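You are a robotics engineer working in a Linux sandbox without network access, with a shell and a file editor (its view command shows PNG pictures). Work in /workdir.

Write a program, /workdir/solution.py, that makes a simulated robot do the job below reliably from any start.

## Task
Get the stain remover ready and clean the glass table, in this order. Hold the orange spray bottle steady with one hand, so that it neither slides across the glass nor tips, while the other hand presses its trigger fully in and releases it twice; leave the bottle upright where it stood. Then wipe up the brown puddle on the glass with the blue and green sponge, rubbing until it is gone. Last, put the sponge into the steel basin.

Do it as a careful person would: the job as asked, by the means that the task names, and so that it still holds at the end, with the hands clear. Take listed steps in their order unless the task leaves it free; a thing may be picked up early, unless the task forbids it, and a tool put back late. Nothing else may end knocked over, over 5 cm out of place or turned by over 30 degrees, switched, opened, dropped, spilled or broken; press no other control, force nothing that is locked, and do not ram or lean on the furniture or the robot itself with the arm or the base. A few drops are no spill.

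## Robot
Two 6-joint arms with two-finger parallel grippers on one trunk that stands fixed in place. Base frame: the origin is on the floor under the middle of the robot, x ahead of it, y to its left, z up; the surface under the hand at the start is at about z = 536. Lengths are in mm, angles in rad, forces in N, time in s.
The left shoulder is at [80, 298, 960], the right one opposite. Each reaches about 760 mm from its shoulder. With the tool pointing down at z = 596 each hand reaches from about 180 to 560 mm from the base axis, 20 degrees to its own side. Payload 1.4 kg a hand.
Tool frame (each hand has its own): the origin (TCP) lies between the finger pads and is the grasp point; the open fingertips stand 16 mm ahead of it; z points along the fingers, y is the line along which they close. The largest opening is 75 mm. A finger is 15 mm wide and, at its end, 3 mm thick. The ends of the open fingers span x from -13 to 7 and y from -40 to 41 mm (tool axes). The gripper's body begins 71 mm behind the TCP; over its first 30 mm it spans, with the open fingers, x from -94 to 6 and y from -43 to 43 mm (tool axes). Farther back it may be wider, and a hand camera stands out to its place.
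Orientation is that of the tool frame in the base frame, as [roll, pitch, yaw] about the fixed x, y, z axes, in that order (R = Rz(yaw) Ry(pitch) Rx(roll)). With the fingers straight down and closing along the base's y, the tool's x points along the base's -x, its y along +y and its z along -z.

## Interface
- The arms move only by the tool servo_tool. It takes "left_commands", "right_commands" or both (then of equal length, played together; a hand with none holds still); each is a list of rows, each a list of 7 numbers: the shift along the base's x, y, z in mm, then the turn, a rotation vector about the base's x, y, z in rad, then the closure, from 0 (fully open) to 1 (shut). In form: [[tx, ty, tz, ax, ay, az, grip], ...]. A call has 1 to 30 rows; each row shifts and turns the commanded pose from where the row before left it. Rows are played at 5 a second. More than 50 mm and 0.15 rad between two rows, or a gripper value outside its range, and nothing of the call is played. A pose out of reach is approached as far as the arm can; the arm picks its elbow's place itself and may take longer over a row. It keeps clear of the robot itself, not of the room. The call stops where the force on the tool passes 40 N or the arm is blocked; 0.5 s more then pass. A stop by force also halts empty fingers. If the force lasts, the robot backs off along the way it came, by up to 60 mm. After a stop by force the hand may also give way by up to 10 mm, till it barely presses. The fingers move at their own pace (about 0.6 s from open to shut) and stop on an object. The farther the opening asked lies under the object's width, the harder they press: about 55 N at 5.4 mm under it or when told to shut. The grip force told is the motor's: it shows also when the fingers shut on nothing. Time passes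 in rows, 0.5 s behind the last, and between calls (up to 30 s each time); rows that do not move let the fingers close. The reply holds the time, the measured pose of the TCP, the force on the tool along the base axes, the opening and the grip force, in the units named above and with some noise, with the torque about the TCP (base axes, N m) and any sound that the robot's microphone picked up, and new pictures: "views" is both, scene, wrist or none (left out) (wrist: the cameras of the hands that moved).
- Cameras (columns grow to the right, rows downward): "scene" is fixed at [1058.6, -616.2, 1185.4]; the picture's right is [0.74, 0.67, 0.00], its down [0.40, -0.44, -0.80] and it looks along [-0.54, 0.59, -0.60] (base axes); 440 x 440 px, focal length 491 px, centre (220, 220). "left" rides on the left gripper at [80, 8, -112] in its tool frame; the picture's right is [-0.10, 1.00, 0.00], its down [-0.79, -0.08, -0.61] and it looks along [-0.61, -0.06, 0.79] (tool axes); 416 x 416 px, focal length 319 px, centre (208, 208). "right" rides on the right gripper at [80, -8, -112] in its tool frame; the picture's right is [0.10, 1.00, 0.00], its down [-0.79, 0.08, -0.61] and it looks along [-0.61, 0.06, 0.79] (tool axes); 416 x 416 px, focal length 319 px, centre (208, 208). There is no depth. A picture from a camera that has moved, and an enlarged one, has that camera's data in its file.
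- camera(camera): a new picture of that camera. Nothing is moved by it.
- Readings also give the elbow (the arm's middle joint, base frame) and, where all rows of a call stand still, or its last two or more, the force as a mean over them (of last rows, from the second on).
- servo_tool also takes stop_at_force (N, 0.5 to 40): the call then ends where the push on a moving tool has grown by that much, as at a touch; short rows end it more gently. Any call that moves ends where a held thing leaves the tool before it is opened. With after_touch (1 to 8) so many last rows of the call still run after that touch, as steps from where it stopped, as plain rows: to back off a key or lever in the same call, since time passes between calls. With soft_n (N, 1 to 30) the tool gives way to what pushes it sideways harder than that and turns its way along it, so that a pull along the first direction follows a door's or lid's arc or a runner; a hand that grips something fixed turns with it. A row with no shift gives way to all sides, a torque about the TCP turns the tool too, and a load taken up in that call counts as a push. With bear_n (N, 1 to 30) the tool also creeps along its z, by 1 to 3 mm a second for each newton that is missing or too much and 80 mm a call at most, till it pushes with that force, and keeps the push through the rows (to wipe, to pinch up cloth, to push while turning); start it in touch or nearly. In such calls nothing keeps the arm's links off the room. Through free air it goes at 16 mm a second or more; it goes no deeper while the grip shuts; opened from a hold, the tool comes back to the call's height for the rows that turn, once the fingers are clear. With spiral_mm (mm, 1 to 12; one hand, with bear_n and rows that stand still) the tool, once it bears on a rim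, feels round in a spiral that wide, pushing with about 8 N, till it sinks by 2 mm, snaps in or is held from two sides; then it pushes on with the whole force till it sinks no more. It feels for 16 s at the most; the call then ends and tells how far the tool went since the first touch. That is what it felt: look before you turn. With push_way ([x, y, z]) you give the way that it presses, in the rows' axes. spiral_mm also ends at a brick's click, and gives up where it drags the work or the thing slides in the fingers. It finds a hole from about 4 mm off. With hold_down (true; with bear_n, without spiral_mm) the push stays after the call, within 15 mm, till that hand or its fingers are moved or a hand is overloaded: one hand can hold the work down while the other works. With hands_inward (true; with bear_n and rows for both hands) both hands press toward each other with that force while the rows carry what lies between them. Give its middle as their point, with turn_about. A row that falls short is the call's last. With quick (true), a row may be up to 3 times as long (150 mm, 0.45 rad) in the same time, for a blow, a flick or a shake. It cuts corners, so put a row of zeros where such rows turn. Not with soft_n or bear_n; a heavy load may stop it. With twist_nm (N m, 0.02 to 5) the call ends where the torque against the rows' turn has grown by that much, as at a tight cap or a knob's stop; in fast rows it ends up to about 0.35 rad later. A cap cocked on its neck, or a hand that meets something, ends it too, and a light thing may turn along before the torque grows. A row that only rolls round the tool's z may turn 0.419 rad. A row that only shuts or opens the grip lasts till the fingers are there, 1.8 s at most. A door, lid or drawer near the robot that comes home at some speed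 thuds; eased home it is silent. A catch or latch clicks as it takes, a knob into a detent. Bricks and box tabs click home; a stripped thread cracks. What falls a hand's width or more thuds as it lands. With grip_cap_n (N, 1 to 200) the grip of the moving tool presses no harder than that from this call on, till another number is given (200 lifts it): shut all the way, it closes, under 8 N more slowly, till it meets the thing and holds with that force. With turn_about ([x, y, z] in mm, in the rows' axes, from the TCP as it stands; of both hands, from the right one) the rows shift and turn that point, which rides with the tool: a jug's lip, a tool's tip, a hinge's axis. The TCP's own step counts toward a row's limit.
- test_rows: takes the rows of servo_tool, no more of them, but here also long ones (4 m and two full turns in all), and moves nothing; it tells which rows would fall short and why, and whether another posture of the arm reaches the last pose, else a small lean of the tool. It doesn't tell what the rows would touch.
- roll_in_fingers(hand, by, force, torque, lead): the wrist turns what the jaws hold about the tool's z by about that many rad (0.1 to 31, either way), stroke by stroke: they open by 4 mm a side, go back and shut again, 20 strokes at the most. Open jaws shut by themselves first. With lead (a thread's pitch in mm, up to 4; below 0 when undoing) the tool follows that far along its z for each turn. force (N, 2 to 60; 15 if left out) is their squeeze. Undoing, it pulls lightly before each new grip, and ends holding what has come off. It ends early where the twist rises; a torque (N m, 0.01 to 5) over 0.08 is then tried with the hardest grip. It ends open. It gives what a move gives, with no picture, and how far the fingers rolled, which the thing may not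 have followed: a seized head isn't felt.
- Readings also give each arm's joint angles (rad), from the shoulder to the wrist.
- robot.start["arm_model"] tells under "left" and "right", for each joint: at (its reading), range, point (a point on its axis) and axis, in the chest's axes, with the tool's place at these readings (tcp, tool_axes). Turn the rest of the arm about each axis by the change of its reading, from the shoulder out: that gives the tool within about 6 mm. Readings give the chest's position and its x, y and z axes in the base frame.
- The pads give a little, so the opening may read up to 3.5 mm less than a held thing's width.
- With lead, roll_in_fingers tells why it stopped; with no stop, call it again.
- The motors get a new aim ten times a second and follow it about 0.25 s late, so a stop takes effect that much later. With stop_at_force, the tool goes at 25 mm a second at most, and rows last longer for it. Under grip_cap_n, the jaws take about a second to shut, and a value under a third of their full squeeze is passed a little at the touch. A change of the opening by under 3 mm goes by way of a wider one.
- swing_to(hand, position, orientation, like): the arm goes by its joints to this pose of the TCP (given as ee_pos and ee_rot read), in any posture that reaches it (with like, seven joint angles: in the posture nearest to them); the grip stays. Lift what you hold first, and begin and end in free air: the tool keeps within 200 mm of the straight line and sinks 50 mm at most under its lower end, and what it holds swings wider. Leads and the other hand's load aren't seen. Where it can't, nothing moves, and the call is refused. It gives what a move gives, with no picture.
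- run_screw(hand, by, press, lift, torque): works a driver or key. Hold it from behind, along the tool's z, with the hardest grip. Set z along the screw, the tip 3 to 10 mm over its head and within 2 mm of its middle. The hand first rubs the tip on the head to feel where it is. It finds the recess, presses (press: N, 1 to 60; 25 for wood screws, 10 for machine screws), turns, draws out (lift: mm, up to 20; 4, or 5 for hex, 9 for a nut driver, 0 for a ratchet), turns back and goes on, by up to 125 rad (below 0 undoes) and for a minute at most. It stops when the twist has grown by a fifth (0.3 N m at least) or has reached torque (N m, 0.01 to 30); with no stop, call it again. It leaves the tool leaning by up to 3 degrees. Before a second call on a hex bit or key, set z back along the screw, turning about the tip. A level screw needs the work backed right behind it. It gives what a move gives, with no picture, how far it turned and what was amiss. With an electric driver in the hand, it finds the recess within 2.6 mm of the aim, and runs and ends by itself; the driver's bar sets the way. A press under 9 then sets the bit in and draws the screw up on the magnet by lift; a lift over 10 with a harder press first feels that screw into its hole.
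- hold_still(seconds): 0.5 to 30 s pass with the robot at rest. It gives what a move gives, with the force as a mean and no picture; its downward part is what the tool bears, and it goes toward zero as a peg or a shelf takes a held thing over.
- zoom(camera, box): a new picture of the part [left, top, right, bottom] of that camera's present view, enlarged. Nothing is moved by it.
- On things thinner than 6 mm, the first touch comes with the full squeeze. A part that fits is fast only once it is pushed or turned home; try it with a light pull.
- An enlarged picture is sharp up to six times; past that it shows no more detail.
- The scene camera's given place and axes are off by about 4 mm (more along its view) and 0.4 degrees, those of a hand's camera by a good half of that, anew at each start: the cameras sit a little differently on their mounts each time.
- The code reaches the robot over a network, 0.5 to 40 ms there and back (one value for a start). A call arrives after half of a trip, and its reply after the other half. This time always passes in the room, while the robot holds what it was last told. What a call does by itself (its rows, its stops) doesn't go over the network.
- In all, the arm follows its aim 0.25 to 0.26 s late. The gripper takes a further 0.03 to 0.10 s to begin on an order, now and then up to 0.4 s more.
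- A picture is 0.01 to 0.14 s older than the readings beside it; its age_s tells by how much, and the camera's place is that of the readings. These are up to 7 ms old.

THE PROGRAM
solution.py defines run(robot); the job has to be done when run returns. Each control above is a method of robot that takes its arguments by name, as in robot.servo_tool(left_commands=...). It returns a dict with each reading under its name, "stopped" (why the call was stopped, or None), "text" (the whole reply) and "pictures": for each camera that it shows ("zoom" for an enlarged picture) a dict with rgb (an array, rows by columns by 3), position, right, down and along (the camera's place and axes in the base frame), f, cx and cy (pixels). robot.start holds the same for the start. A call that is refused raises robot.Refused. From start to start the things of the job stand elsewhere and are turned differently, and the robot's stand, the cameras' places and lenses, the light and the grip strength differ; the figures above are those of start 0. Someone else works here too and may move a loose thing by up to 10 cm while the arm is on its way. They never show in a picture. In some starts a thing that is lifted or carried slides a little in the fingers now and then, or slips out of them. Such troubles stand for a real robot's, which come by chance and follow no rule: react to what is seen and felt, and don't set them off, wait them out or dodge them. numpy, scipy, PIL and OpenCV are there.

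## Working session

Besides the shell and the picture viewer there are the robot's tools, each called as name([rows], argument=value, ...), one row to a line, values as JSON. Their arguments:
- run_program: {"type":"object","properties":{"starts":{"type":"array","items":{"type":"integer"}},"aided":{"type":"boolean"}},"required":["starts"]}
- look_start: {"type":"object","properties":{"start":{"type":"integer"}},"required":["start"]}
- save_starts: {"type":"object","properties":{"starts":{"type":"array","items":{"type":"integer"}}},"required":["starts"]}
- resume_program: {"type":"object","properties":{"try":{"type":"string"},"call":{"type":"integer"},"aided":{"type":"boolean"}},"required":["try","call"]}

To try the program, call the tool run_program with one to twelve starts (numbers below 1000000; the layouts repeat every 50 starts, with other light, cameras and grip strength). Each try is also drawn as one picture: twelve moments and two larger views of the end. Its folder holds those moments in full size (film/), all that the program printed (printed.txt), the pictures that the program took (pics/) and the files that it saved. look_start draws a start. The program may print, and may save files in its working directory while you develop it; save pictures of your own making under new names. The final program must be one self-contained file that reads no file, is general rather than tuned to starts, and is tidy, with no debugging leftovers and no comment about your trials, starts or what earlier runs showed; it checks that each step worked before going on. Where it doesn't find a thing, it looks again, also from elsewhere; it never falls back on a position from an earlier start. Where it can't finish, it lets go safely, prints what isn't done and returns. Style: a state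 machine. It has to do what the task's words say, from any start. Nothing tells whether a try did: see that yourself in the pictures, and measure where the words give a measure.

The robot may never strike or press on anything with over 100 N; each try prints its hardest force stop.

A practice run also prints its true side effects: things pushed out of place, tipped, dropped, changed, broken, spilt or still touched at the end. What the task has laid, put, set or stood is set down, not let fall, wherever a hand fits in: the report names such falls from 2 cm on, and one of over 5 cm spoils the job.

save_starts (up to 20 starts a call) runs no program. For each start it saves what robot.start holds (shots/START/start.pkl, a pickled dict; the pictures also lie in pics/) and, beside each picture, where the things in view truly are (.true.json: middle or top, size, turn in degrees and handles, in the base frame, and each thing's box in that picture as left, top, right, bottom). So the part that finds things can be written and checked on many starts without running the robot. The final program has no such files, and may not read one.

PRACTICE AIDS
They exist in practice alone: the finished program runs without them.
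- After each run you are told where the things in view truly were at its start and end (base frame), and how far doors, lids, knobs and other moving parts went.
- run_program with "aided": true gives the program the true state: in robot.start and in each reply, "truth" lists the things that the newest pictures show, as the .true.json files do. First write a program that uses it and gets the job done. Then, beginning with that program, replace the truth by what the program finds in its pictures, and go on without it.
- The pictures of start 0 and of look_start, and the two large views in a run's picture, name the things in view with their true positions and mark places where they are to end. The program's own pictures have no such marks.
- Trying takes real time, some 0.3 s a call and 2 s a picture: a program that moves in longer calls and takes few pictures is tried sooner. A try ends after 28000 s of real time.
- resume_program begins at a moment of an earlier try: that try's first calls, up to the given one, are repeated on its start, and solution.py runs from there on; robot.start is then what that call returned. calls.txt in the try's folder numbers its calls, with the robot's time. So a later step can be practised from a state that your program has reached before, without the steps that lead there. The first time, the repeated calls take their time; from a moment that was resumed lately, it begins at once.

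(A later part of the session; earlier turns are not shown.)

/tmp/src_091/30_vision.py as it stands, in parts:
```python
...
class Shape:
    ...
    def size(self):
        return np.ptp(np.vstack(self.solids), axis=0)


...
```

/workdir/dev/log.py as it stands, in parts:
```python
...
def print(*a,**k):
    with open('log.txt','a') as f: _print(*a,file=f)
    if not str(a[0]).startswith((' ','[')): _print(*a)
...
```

View /workdir/insp090.png

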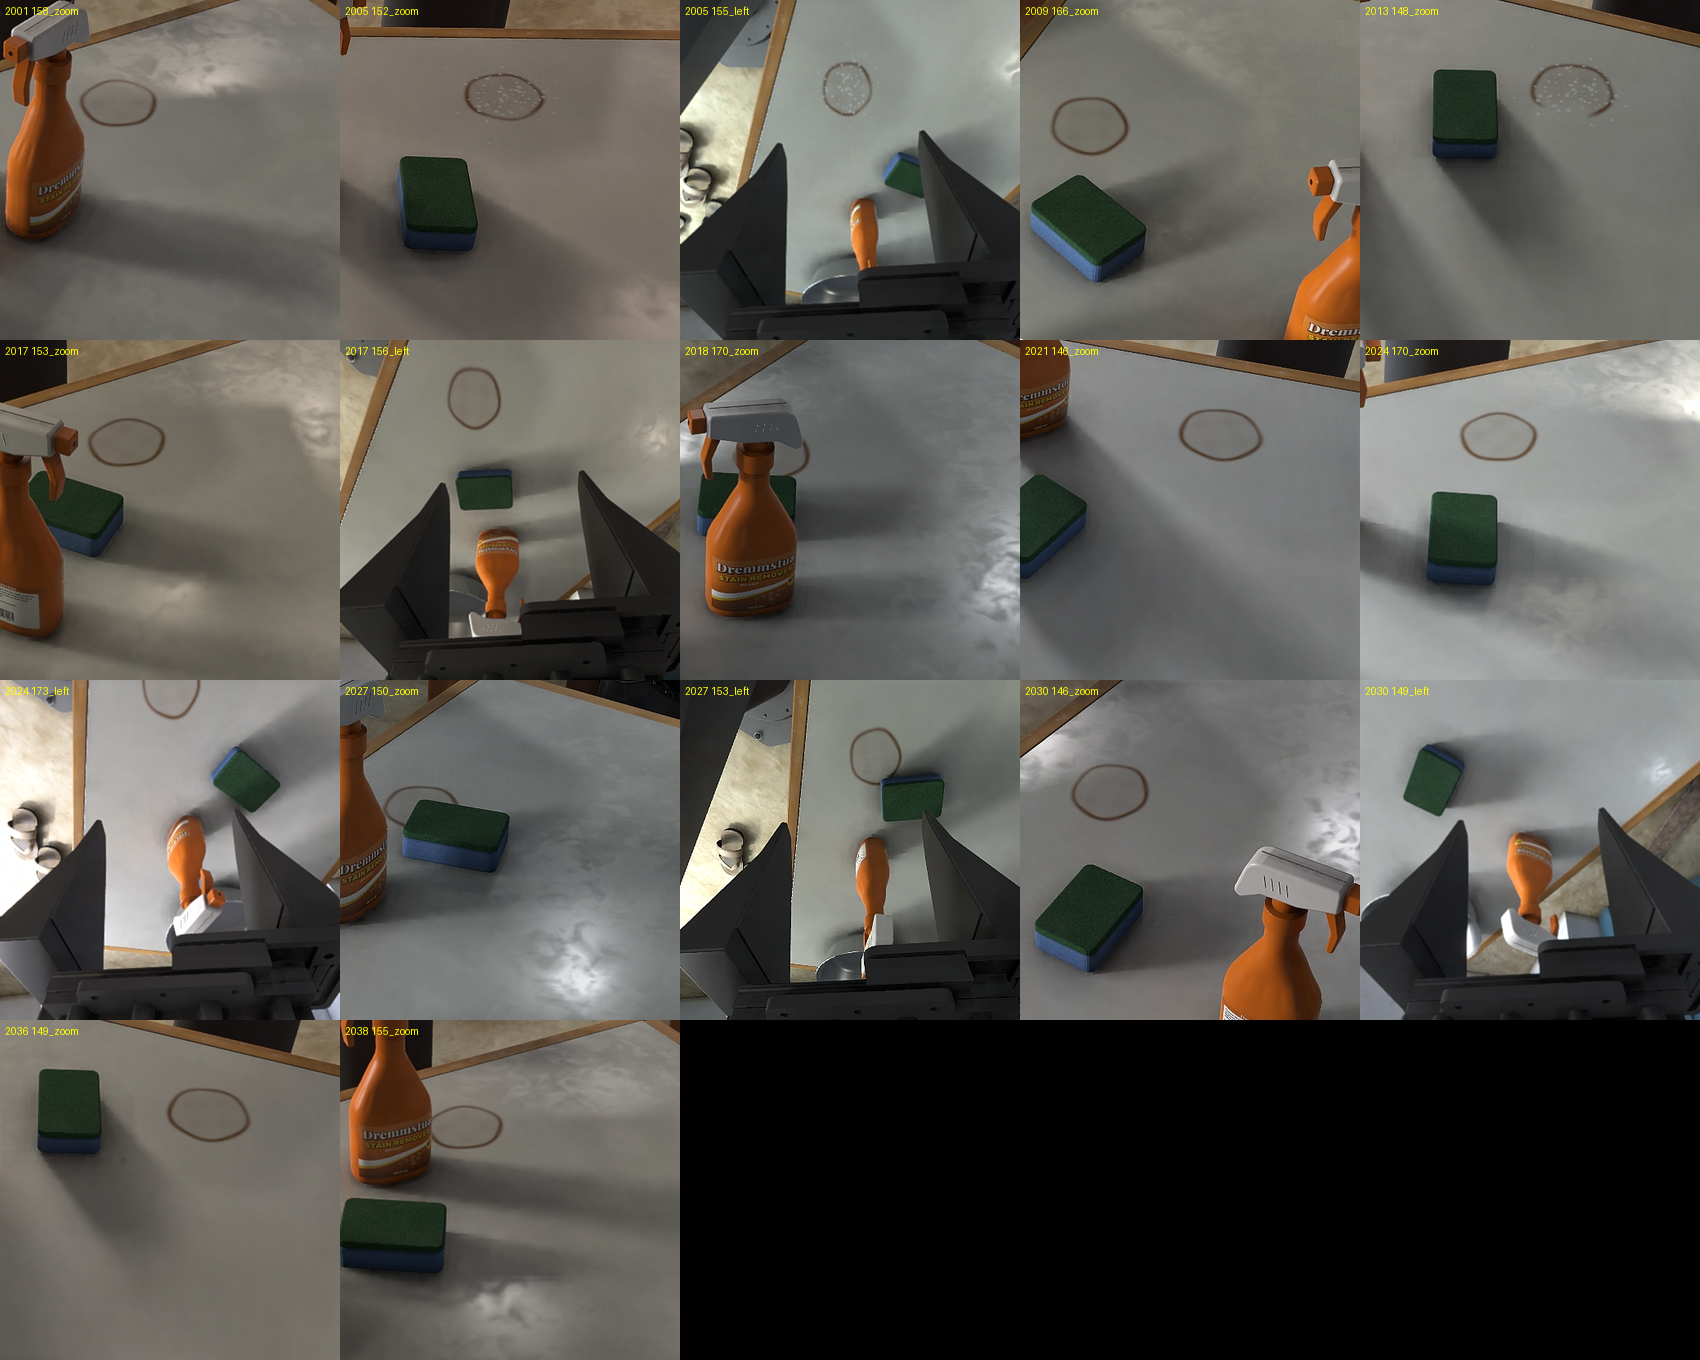

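View /workdir/insp092.png

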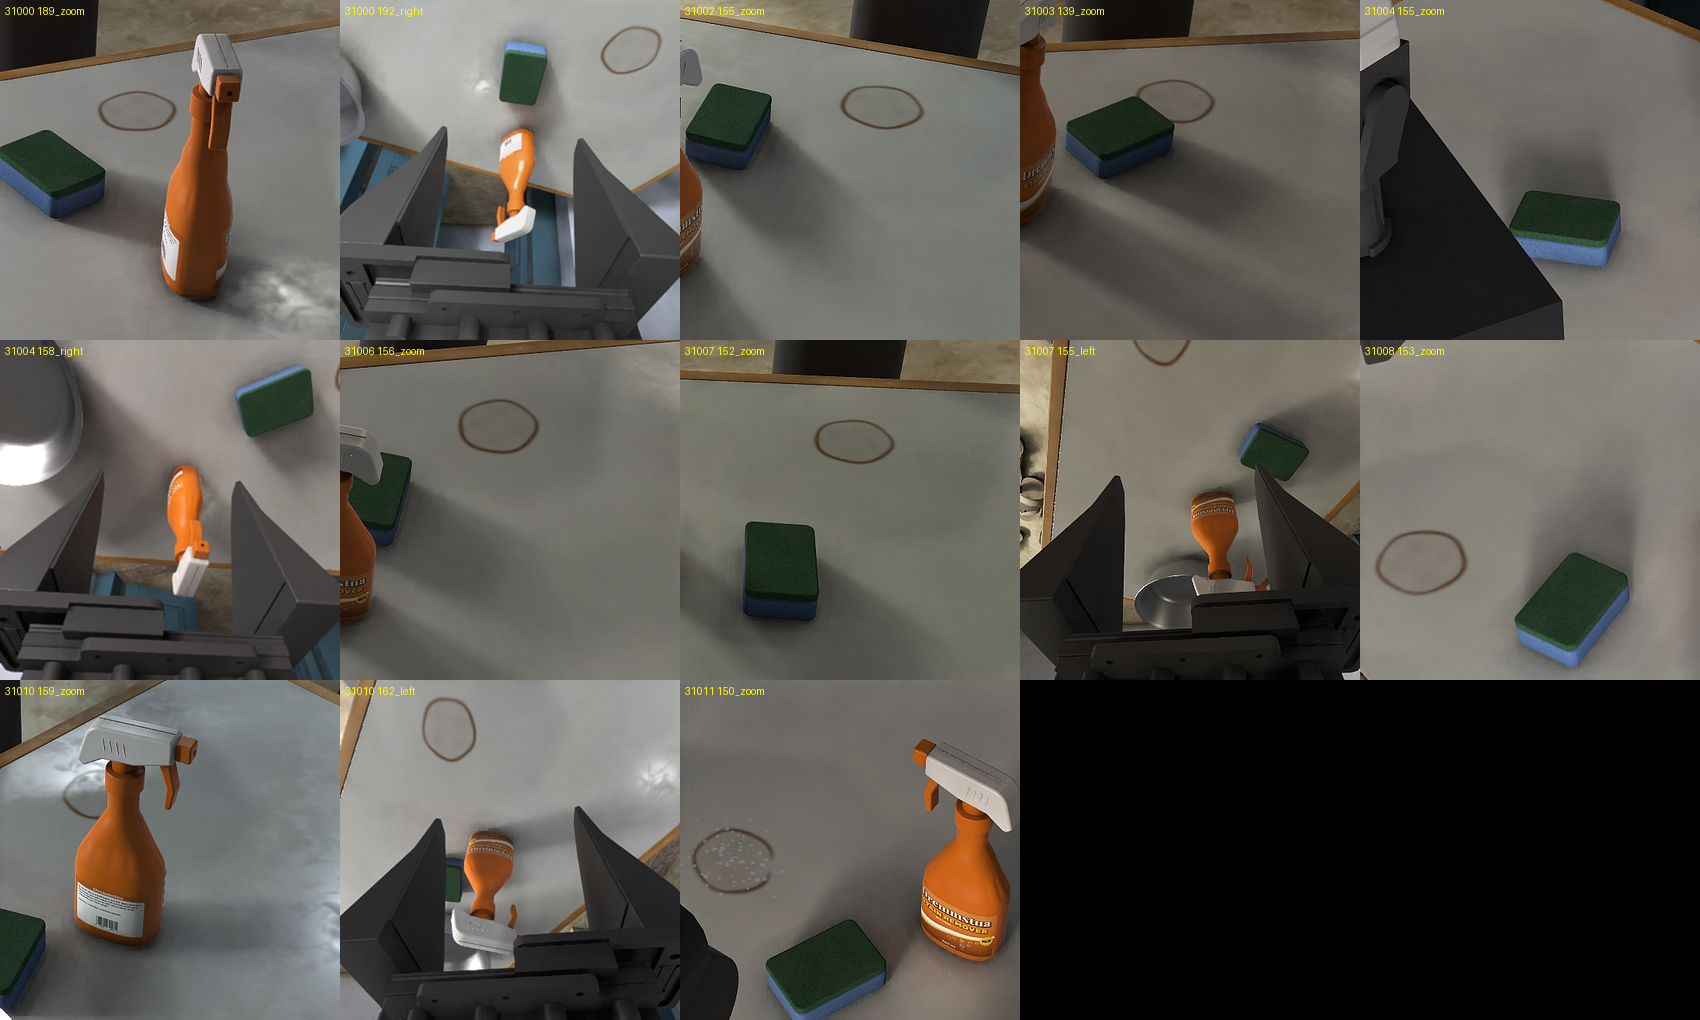

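View /workdir/insp093.png

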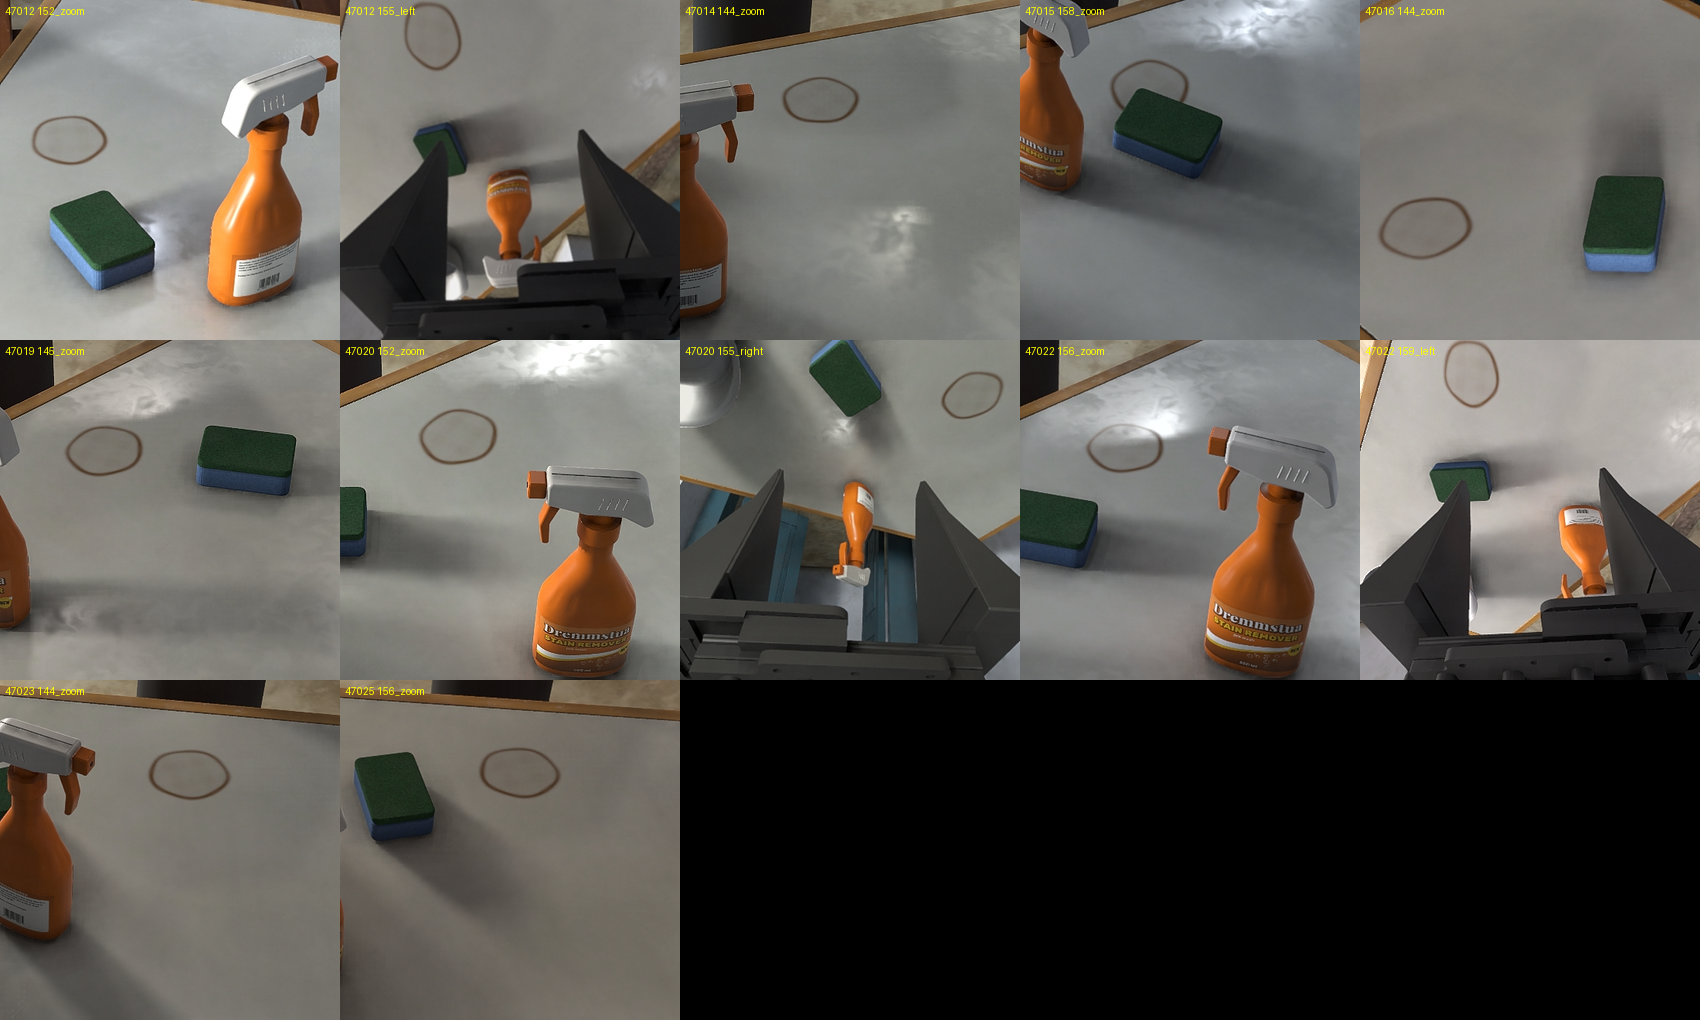

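View /workdir/insp094.png

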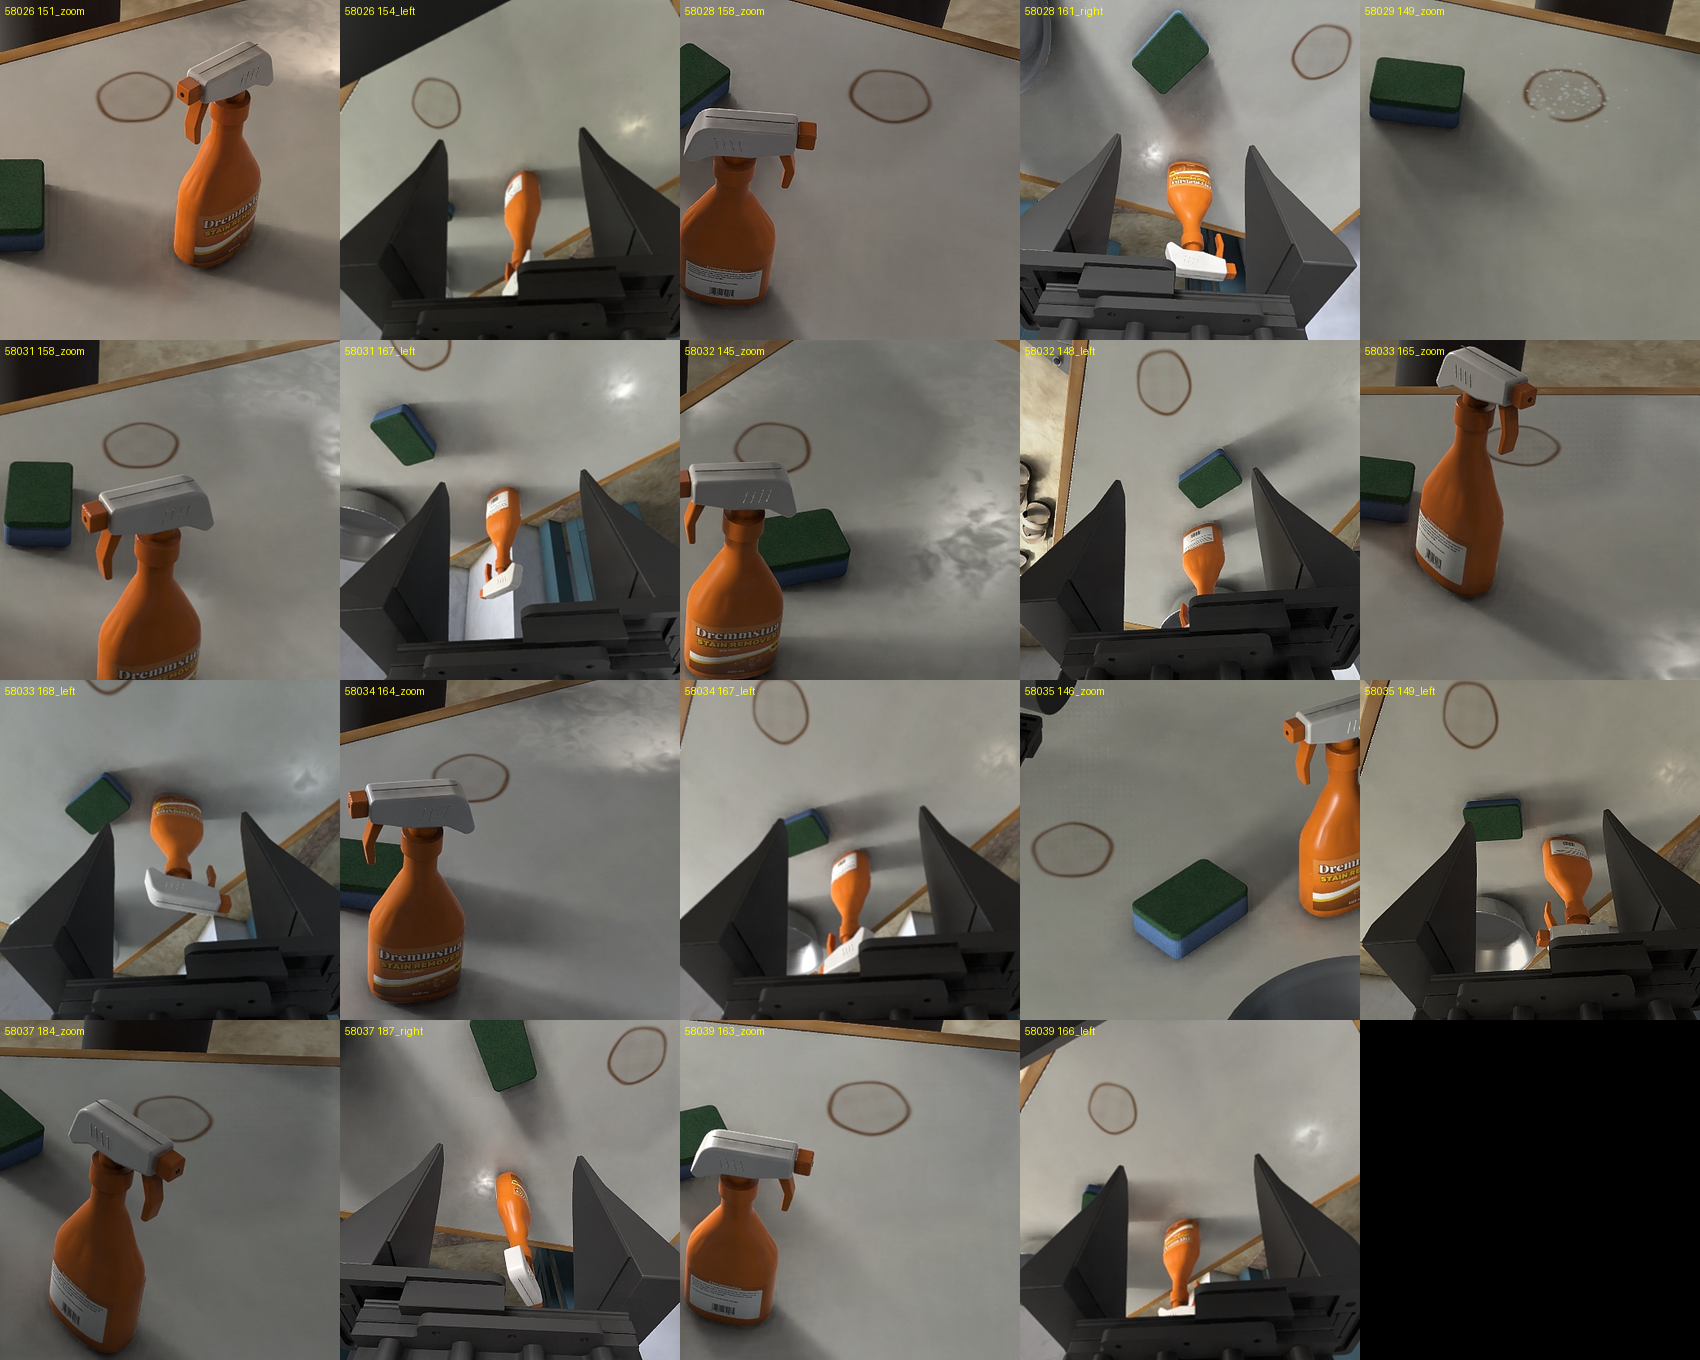

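View /workdir/ends94.png

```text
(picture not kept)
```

```bash
cd /workdir; ls runs/090_start2036/pics | grep png | tr '\n' ' '; echo; ls runs/087_start36/pics | grep png | tr '\n' ' '; echo; cat src/62_sponge.py; sed -n 98,162p src/40_finding.py; grep -n -A32 "def find_puddle\|def survey_stains\|def scan" src/65_scout.py
```

```text
000_left.png 000_right.png 000_scene.png 008_scene.png 009_zoom.png 010_scene.png 011_zoom.png 012_scene.png 013_zoom.png 018_scene.png 019_zoom.png 020_right.png 023_scene.png 024_zoom.png 025_left.png 028_left.png 031_left.png 035_left.png 038_left.png 043_right.png 048_right.png 053_right.png 058_right.png 061_right.png 063_right.png 066_right.png 071_right.png 075_right.png 097_scene.png 098_zoom.png 099_scene.png 100_zoom.png 104_scene.png 105_zoom.png 106_left.png 109_left.png 111_left.png 113_left.png 119_scene.png 120_zoom.png 121_zoom.png 147_scene.png 148_zoom.png 149_zoom.png 153_scene.png 154_zoom.png 155_right.png 158_right.png 160_right.png 162_right.png 169_scene.png 170_zoom.png 171_zoom.png 181_scene.png 182_zoom.png 183_zoom.png 184_zoom.png 
000_left.png 000_right.png 000_scene.png 008_scene.png 009_zoom.png 010_scene.png 011_zoom.png 012_scene.png 013_zoom.png 018_scene.png 019_zoom.png 020_right.png 023_scene.png 024_zoom.png 025_left.png 028_left.png 034_left.png 041_left.png 048_left.png 052_right.png 058_right.png 063_right.png 069_right.png 071_right.png 073_right.png 078_right.png 101_scene.png 102_zoom.png 103_scene.png 104_zoom.png 108_scene.png 109_zoom.png 110_left.png 113_left.png 115_left.png 117_left.png 124_scene.png 125_zoom.png 126_zoom.png 150_scene.png 151_zoom.png 152_zoom.png 153_zoom.png 154_zoom.png 155_zoom.png 158_right.png 163_zoom.png 167_scene.png 168_zoom.png 169_zoom.png 170_zoom.png 171_zoom.png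 172_zoom.png 173_right.png 176_right.png 179_right.png 181_right.png 183_right.png 190_scene.png 191_zoom.png 192_zoom.png 202_scene.png 203_zoom.png 204_zoom.png 205_zoom.png 
# --------------------------------------------------------------------------- plans for the sponge

SPONGE_STANDOFF, LIFT, OVER_RIM = 45.0, 45.0, BASIN_HEIGHT + 35.0
SPONGE_LEEWAY, SPONGE_TOLERANCE = (9.0, 6.0, 4.0), 3.5
DEEP, SHALLOW = 27.0, 19.0


@dataclass
class Squeeze(Grasp):
    """A grasp on the sponge, and its load once that has settled between the pads; one kind gives one load."""

    load: Load
    kind: tuple


def sponge_grasps(shape, depths=(DEEP,), leans=(0, -8, 8, -15, 15)):
    """Grasps from above across the sponge's width. For more reach they tilt, lean or lie off its middle."""
    tips = np.array(list(itertools.product((-5, 7), (-40, 40), [16])))
    for flip, tilt, back, depth, lean in itertools.product((1, -1), range(-40, 21, 10), (-18, 0, 20), depths, leans):
        upright = turn(np.radians(flip * tilt) * Y) @ tool_axes(-UP, -flip * X)
        axes = turn(np.radians(lean) * X) @ upright
        x, y, _ = axes @ (4, 0, -5) - flip * back * X
        z = shape.size[2] - depth - (tips @ axes.T)[:, 2].min()
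        yield Squeeze(pose(axes, (x, y, z)), -abs(tilt) / 12 - abs(lean) / 2 - abs(back) / 12 - (DEEP - depth) / 3,
                      Load(shape, pose(upright, (x, 0, z))), (tilt, back, depth))


def held_width(shape):
    """The opening at which the fingers hold the soft sponge without crushing it."""
    return 0.585 * shape.size[1]


def zigzag(low, high):
    """Strokes to and fro along y, lane by lane, that take the sponge over this rectangle."""
    inset = min(15.0, (high[0] - low[0]) / 2)
    lanes = np.linspace(low[0] + inset, high[0] - inset, int((high[0] - low[0] - 2 * inset) / 30) + 2)
    stroke = np.linspace(low[1] - 15, high[1] + 15, int((high[1] - low[1] + 30) / 12) + 2)
    return np.array([(x, y, 0) for x in lanes for y in (*stroke, *stroke[::-1])])


def kept_clear(shifts, balls, obstacles, margin):
    """The shifts of these balls, each drawn toward the freest spot near them till it keeps the margin; or None."""
    contacts = (obstacles[None] - balls[:, None] * (1, 1, 1, -1)).reshape(-1, 4)
    contacts = contacts[np.linalg.norm(contacts[:, :3], axis=1) - contacts[:, 3] < 180]

    def room(points):
        return (cdist(points, contacts[:, :3]) - contacts[:, 3]).min(1, initial=np.inf)

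    spots = np.vstack([shifts, shifts.mean(0) + ring(0, 60, 60)])
    anchor = spots[room(spots).argmax()]
    steps = anchor + np.linspace(0, 1, 51)[:, None, None] * (shifts - anchor)
    free = np.logical_and.accumulate([room(step) > margin for step in steps]).sum(0)
    return steps[free - 1, np.arange(len(shifts))] if free.all() else None


def rubbing(shape, track, points):
    """How well the sponge rubs each point along this track in its own axes, from 0 to 1; its edge counts little."""
    inside = (shape.size / 2 - np.abs(points[:, None] - track[1:]))[..., :2].min(2)
    return np.minimum(ramp(inside, 6, 20) @ np.linalg.norm(np.diff(track, axis=0), axis=1) / 50, 1)


def plan_wipe(hand, load, points, obstacles, margin):
    """Tool poses that rub the sponge over these points, which of the points they cover, and a score; or None."""
    plans = []
    for yaw in np.radians(range(0, 360, 15)):
        frame = standing(*points.mean(0)[:2], yaw)
        tool = frame @ load.grasp
        if hand.room(tool) < 0.1:
            continue
        q, local = hand.arm.solve(tool)[0], apply(np.linalg.inv(frame), points)
        balls = hand.arm.balls(q, held_width(load.shape), load.balls - [0, 0, 0, 14])
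        shifts = kept_clear(zigzag(local.min(0), local.max(0)) @ frame[:3, :3].T, balls, obstacles, margin)
        if shifts is None:
            continue
        tools = [shifted(tool, shift) for shift in shifts]
        if all(hand.room(raised(tool, height)) > 0.03 for tool in tools[::3] for height in (-15, LIFT)):
            rubbed = rubbing(load.shape, shifts @ frame[:3, :3], local)
            plans.append((tools, rubbed > 0.5, 300 * rubbed.mean() - abs(q[5])))
    return max(plans, key=last, default=None)


def pressed_down(arm, tools, depth):
    """The aims that bear on the table along these tool poses. Strokes away from the shoulder dig in, so they ease."""
    for before, tool in itertools.pairwise(tools):
        outward = (before - tool)[:3, 3] @ arm.inward(tool) / max(distance(before, tool), 1)
        yield raised(tool, np.interp(outward, (0.3, 0.9), (0, 11)) - depth)


def plan_stowing(hand, load, basin, obstacles):
    """The tool pose that lays the load into the basin, and a score; or None.

    For more reach the load may touch down on one end, or else be let go just over the floor.
    """
    inward = hand.arm.inward(basin.place)
    facing = np.arctan2(inward[1], inward[0]) - heading(load.grasp)
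    ways = []
    for yaw, tip in itertools.product((0, -0.2, 0.2), np.radians(range(-45, 21, 5))):
        axes = turn(tip * np.cross(inward, UP)) @ turn((facing + yaw) * UP)
        lowest = (np.vstack(load.shape.solids) @ axes.T)[:, 2].min()
        for offset, height in itertools.product(range(-12, 61, 12), (0, 10, 20)):
            place = pose(axes, offset * inward + (BASIN_FLOOR - lowest + height) * UP)
            if gaps(placed(place, load.shape.balls), BASIN.balls).min() > 0:
                fall = apply(place, load.shape.middle)[2] - load.shape.middle[2] - BASIN_FLOOR
                ways.append(Grasp(place @ load.grasp, -abs(offset) / 25 - (fall / 7) ** 2 - height / 3))
    options = [(basin.place @ way.grasp.tool, way.score + 0.2 * min(gaps(way.balls, basin.balls).min(), 30))
               for way in reachable(hand, ways, basin.place, 0, OPEN, obstacles, ample_room=0.13)]
    return max((option for option in options if hand.room(raised(option[0], OVER_RIM)) > 0.03),
               key=last, default=None)


def pickings(hand, grasps, sponge, obstacles):
    """The options among these grasps on the sponge, best first. Nothing should hide it from the hand's camera."""
    options = reachable(hand, grasps, sponge.place, SPONGE_STANDOFF, OPEN, obstacles, ample_room=0.18)
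    corners, screens = apply(sponge.place, sponge.shape.solids[0][2::5]), obstacles + [0, 0, 0, 10]
    for option in options:
        tools = (backed(sponge.place @ option.grasp.tool, back) for back in (0, SPONGE_STANDOFF))
        option.score -= 12 * sum(1 - unblocked(hand.eye_at(tool)[:3, 3], corners, screens).mean() for tool in tools)
    return sorted(options, key=lambda option: -option.score)


def plan_pick(hands, sponge, obstacles, depths, plan_use):
    """The hand and grasp that best serve a use, which `plan_use(hand, load)` plans and scores; or None."""
    options = []
    for hand in hands:
        kinds = {}
        for option in pickings(hand, sponge_grasps(sponge.shape, depths), sponge, obstacles):
            kinds.setdefault(option.grasp.kind, option)
        for option in kinds.values():
            use = plan_use(hand, option.grasp.load)
            if use:
                options.append((hand, option.grasp, option.score + last(use)))
    return max(options, key=last, default=None)


def plan_handover(giver, taker, takings, ground, keep_off, obstacles):
    """Places of the sponge, best first, at which the giver can set it down and the taker has one of its takings.

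    They lie within the hull of the `ground` points; best in the scene camera's sight and off the `keep_off` points.
    """
    walls = ConvexHull(ground[:, :2]).equations
    spots = level_grid(TABLE_Z, 25.0).reshape(-1, 3)
    spots = spots[(spots[:, :2] @ walls[:, :2].T + walls[:, 2]).max(1) < 0]
    spots = spots[np.max([np.linalg.norm((spots - hand.arm.root)[:, :2], axis=1) for hand in (giver, taker)], 0) < 600]
    options = []
    for spot, yaw in itertools.product(spots, np.radians(range(0, 360, 20))):
        place = standing(*spot[:2], yaw)
        giving = reachable(giver, [Grasp(giver.load.grasp, 0)], place, LIFT, OPEN, obstacles)
        sponge = Thing(giver.load.shape, place)
        if giving and gaps(sponge.balls, obstacles).min() > 30:
            taking = pickings(taker, takings, sponge, obstacles)
            if taking:
                apart = np.linalg.norm(keep_off - spot, axis=1).min()
                shown = unblocked(giver.rig.camera.origin, sponge.balls[:, :3], obstacles + [0, 0, 0, 15]).mean()
                options.append((place, giving[0].score + taking[0].score + min(apart, 70) / 8 + 4 * shown))
    return [place for place, _ in sorted(options, key=last, reverse=True)]




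class Stains:
    """A map of the table's level, put together from several views: what has been seen, and how brown it is."""

    CELL, TRACE, FAINT, STRONG = 2.0, 0.1, 0.2, 0.36
    GRID = level_grid(TABLE_Z, CELL)

    def __init__(self):
        self.seen = np.zeros(self.GRID.shape[:2], bool)
        self.tone = np.zeros(self.seen.shape)

    def add(self, view):
        rays = self.GRID - view.origin
        seen = self.widened(view.shows(self.GRID) & (-rays[..., 2] > 0.4 * np.linalg.norm(rays, axis=2)), -2)
        red, _, blue = cv2.split(view.sample(view.colour, view.project(self.GRID)))
        tone = cv2.GaussianBlur(np.log((red + 8) / (blue + 8)), (0, 0), 0.7)
        glass = seen & (np.abs(tone) < 0.25)
        if glass.any():
            fresh = seen & ~self.widened(self.seen, -6)
            self.tone[fresh] = np.maximum(self.tone, tone - np.median(tone[glass]))[fresh]
            self.seen |= seen

    def widened(self, cells, by):
        change = cv2.dilate if by > 0 else cv2.erode
        return change(cells.astype(np.uint8), disc(abs(by) / self.CELL), borderValue=0) > 0

    def patches(self, cells, least_area):
        count, labels, stats, _ = cv2.connectedComponentsWithStats(cells.astype(np.uint8))
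        return [labels == k for k in range(1, count) if stats[k, cv2.CC_STAT_AREA] * self.CELL ** 2 >= least_area]

    def puddle(self):
        """The compact brown patch amid clean glass that is most like a puddle (or None), and whether it is whole."""
        def stands_alone(patch):
            points, around = self.GRID[patch], self.tone[self.widened(patch, 24) & ~self.widened(patch, 8) & self.seen]
            return (np.ptp(points, axis=0).max() < 180 and cdist([points.mean(0)], WORK_AREA).min() < 90 and
                    (around > 0.15).sum() < 0.15 * around.size)

        def likeness(patch):
            thickness = cv2.distanceTransform(patch.astype(np.uint8), cv2.DIST_L2, 3).max() * self.CELL
            edge_seen = self.seen[self.widened(patch, 4) & ~patch].mean()
            return thickness > 25 and edge_seen > 0.85, thickness * edge_seen

        filled = self.widened(self.widened(self.tone > self.STRONG, 4), -4)
        patch = max(filter(stands_alone, self.patches(filled, 1500)), key=likeness, default=None)
        return patch, patch is not None and likeness(patch)[0]

    def remains(self, region):
        """The points of the clearly brown patches and the specks amid clean glass that lie mostly in the region."""
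        def is_brown(patch):
            return self.tone[patch].max() > self.STRONG

        def is_speck(patch):
            around = self.widened(patch, 10) & ~self.widened(patch, 4)
            stands_out = self.tone[patch].max() > self.tone[around].max() + self.TRACE
            return stands_out and self.seen[around].all() and patch.sum() * self.CELL ** 2 < 160

        tone = self.tone * self.widened(region, 70)
        patches = [*filter(is_brown, self.patches(tone > self.FAINT, 8)),
                   *filter(is_speck, self.patches(tone > self.TRACE, 8))]
        patches = [patch for patch in patches if region[patch].mean() > 0.6]
        return self.GRID[np.any([np.zeros_like(region), *patches], axis=0)]


135:    def find_puddle(self):
136-        """The table's cells around the puddle, and its points."""
137-        stains = Stains()
138-        stains.add(self.without(self.things(), self.rig.look()))
139-        patch, whole = stains.puddle()
140-        if patch is not None:
141-            closer = Stains()
142-            closer.add(self.without(self.things(), self.rig.look(Stains.GRID[patch].mean(0), 170)))
143-            stains = closer if closer.puddle()[1] else stains
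144-        for _ in range(self.LOOKOUTS):
145-            patch, whole = stains.puddle()
146-            if whole:
147-                break
148-            near = np.linalg.norm(Stains.GRID - self.bottle.place[:3, 3], axis=2) < 330
149-            wanted = ~stains.seen & (near if patch is None else stains.widened(patch, 90))
150-            stains.add(self.without(self.things(), self.look_over(Stains.GRID[wanted if wanted.any() else near])))
151-        patch, whole = stains.puddle()
152-        if patch is None:
153-            raise Setback("the puddle is not to be seen")
154-        region = stains.widened(patch, 14)
155-        return region, stains.remains(region)
156-
157-    def find_remains(self, region):
158-        """The points of the region that are still brown."""
159-        stains = Stains()
160-        stains.add(self.without(self.things(), self.rig.look(Stains.GRID[region].mean(0), 170)))
161-        covered = np.any([cdist(Stains.GRID[region], thing.balls[:, :3]).min(1) < 45 for thing in self.things()], 0)
162-        for _ in range(2):
163-            unseen = ~stains.seen[region] & ~covered
164-            if unseen.mean() > 0.01:
165-                stains.add(self.without(self.things(), self.look_over(Stains.GRID[region][unseen])))
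166-        return stains.remains(region)
167-
```

```bash
cd /workdir; python3 - <<'EOF'
from PIL import Image,ImageDraw,ImageOps
import numpy as np
M=Image.new('RGB',(1680,1120))
for r,(d,a,b) in enumerate((('090_start2036','100','149'),('087_start36','104','155'))):
    A=Image.open(f'runs/{d}/pics/{a}_zoom.png').convert('RGB');B=Image.open(f'runs/{d}/pics/{b}_zoom.png').convert('RGB')
    if r: B=Image.open(f'runs/{d}/pics/163_zoom.png').convert('RGB')
    print(A.size,B.size)
    w=A.size[0];box=(w*.2,w*.2,w*.8,w*.8)
    A=A.resize((560,560),Image.LANCZOS,box);B=B.resize((560,560),Image.LANCZOS,box)
    x=np.array(B).astype(float);t=np.log((x[...,0]+8)/(x[...,2]+8));t-=np.median(t)
    M.paste(A,(0,r*560));M.paste(B,(560,r*560));M.paste(Image.fromarray(np.clip(60+t*1200,0,255).astype(np.uint8)).convert('RGB'),(1120,r*560))
M.save('speck2036.png')
EOF
```

```text
(440, 440) (440, 440)
(440, 440) (440, 440)
```

View /workdir/speck2036.png

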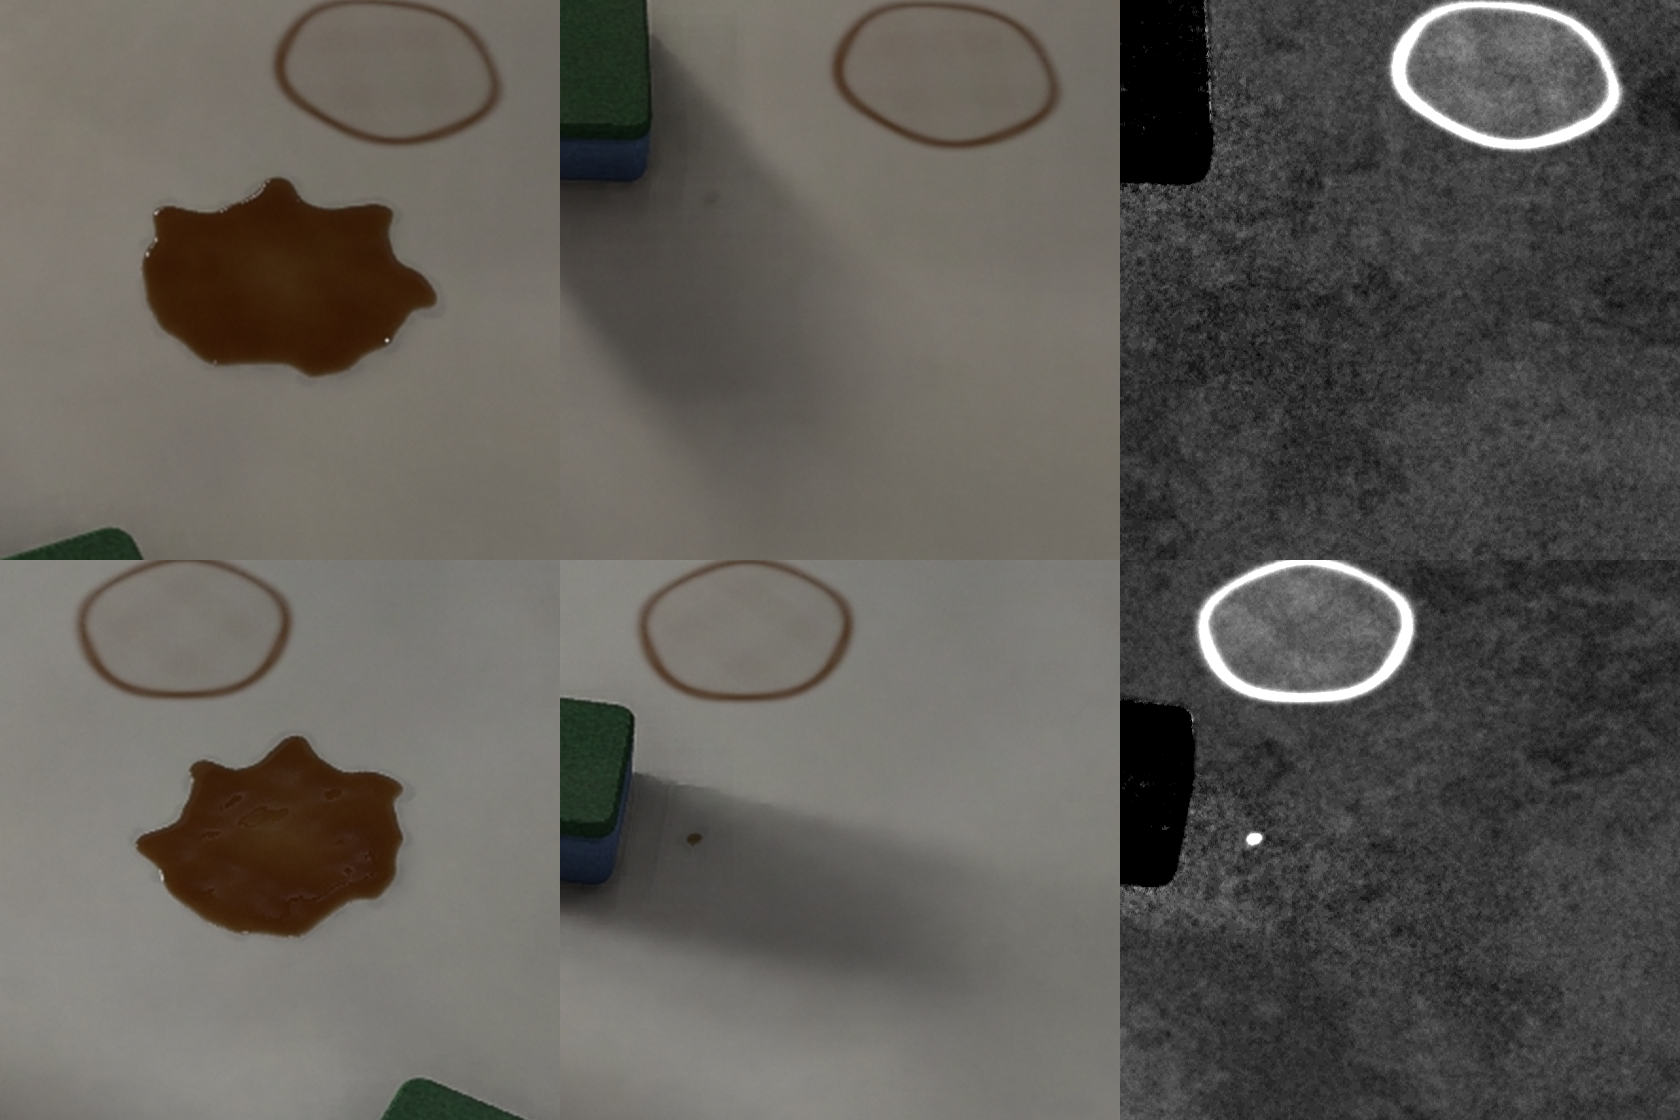

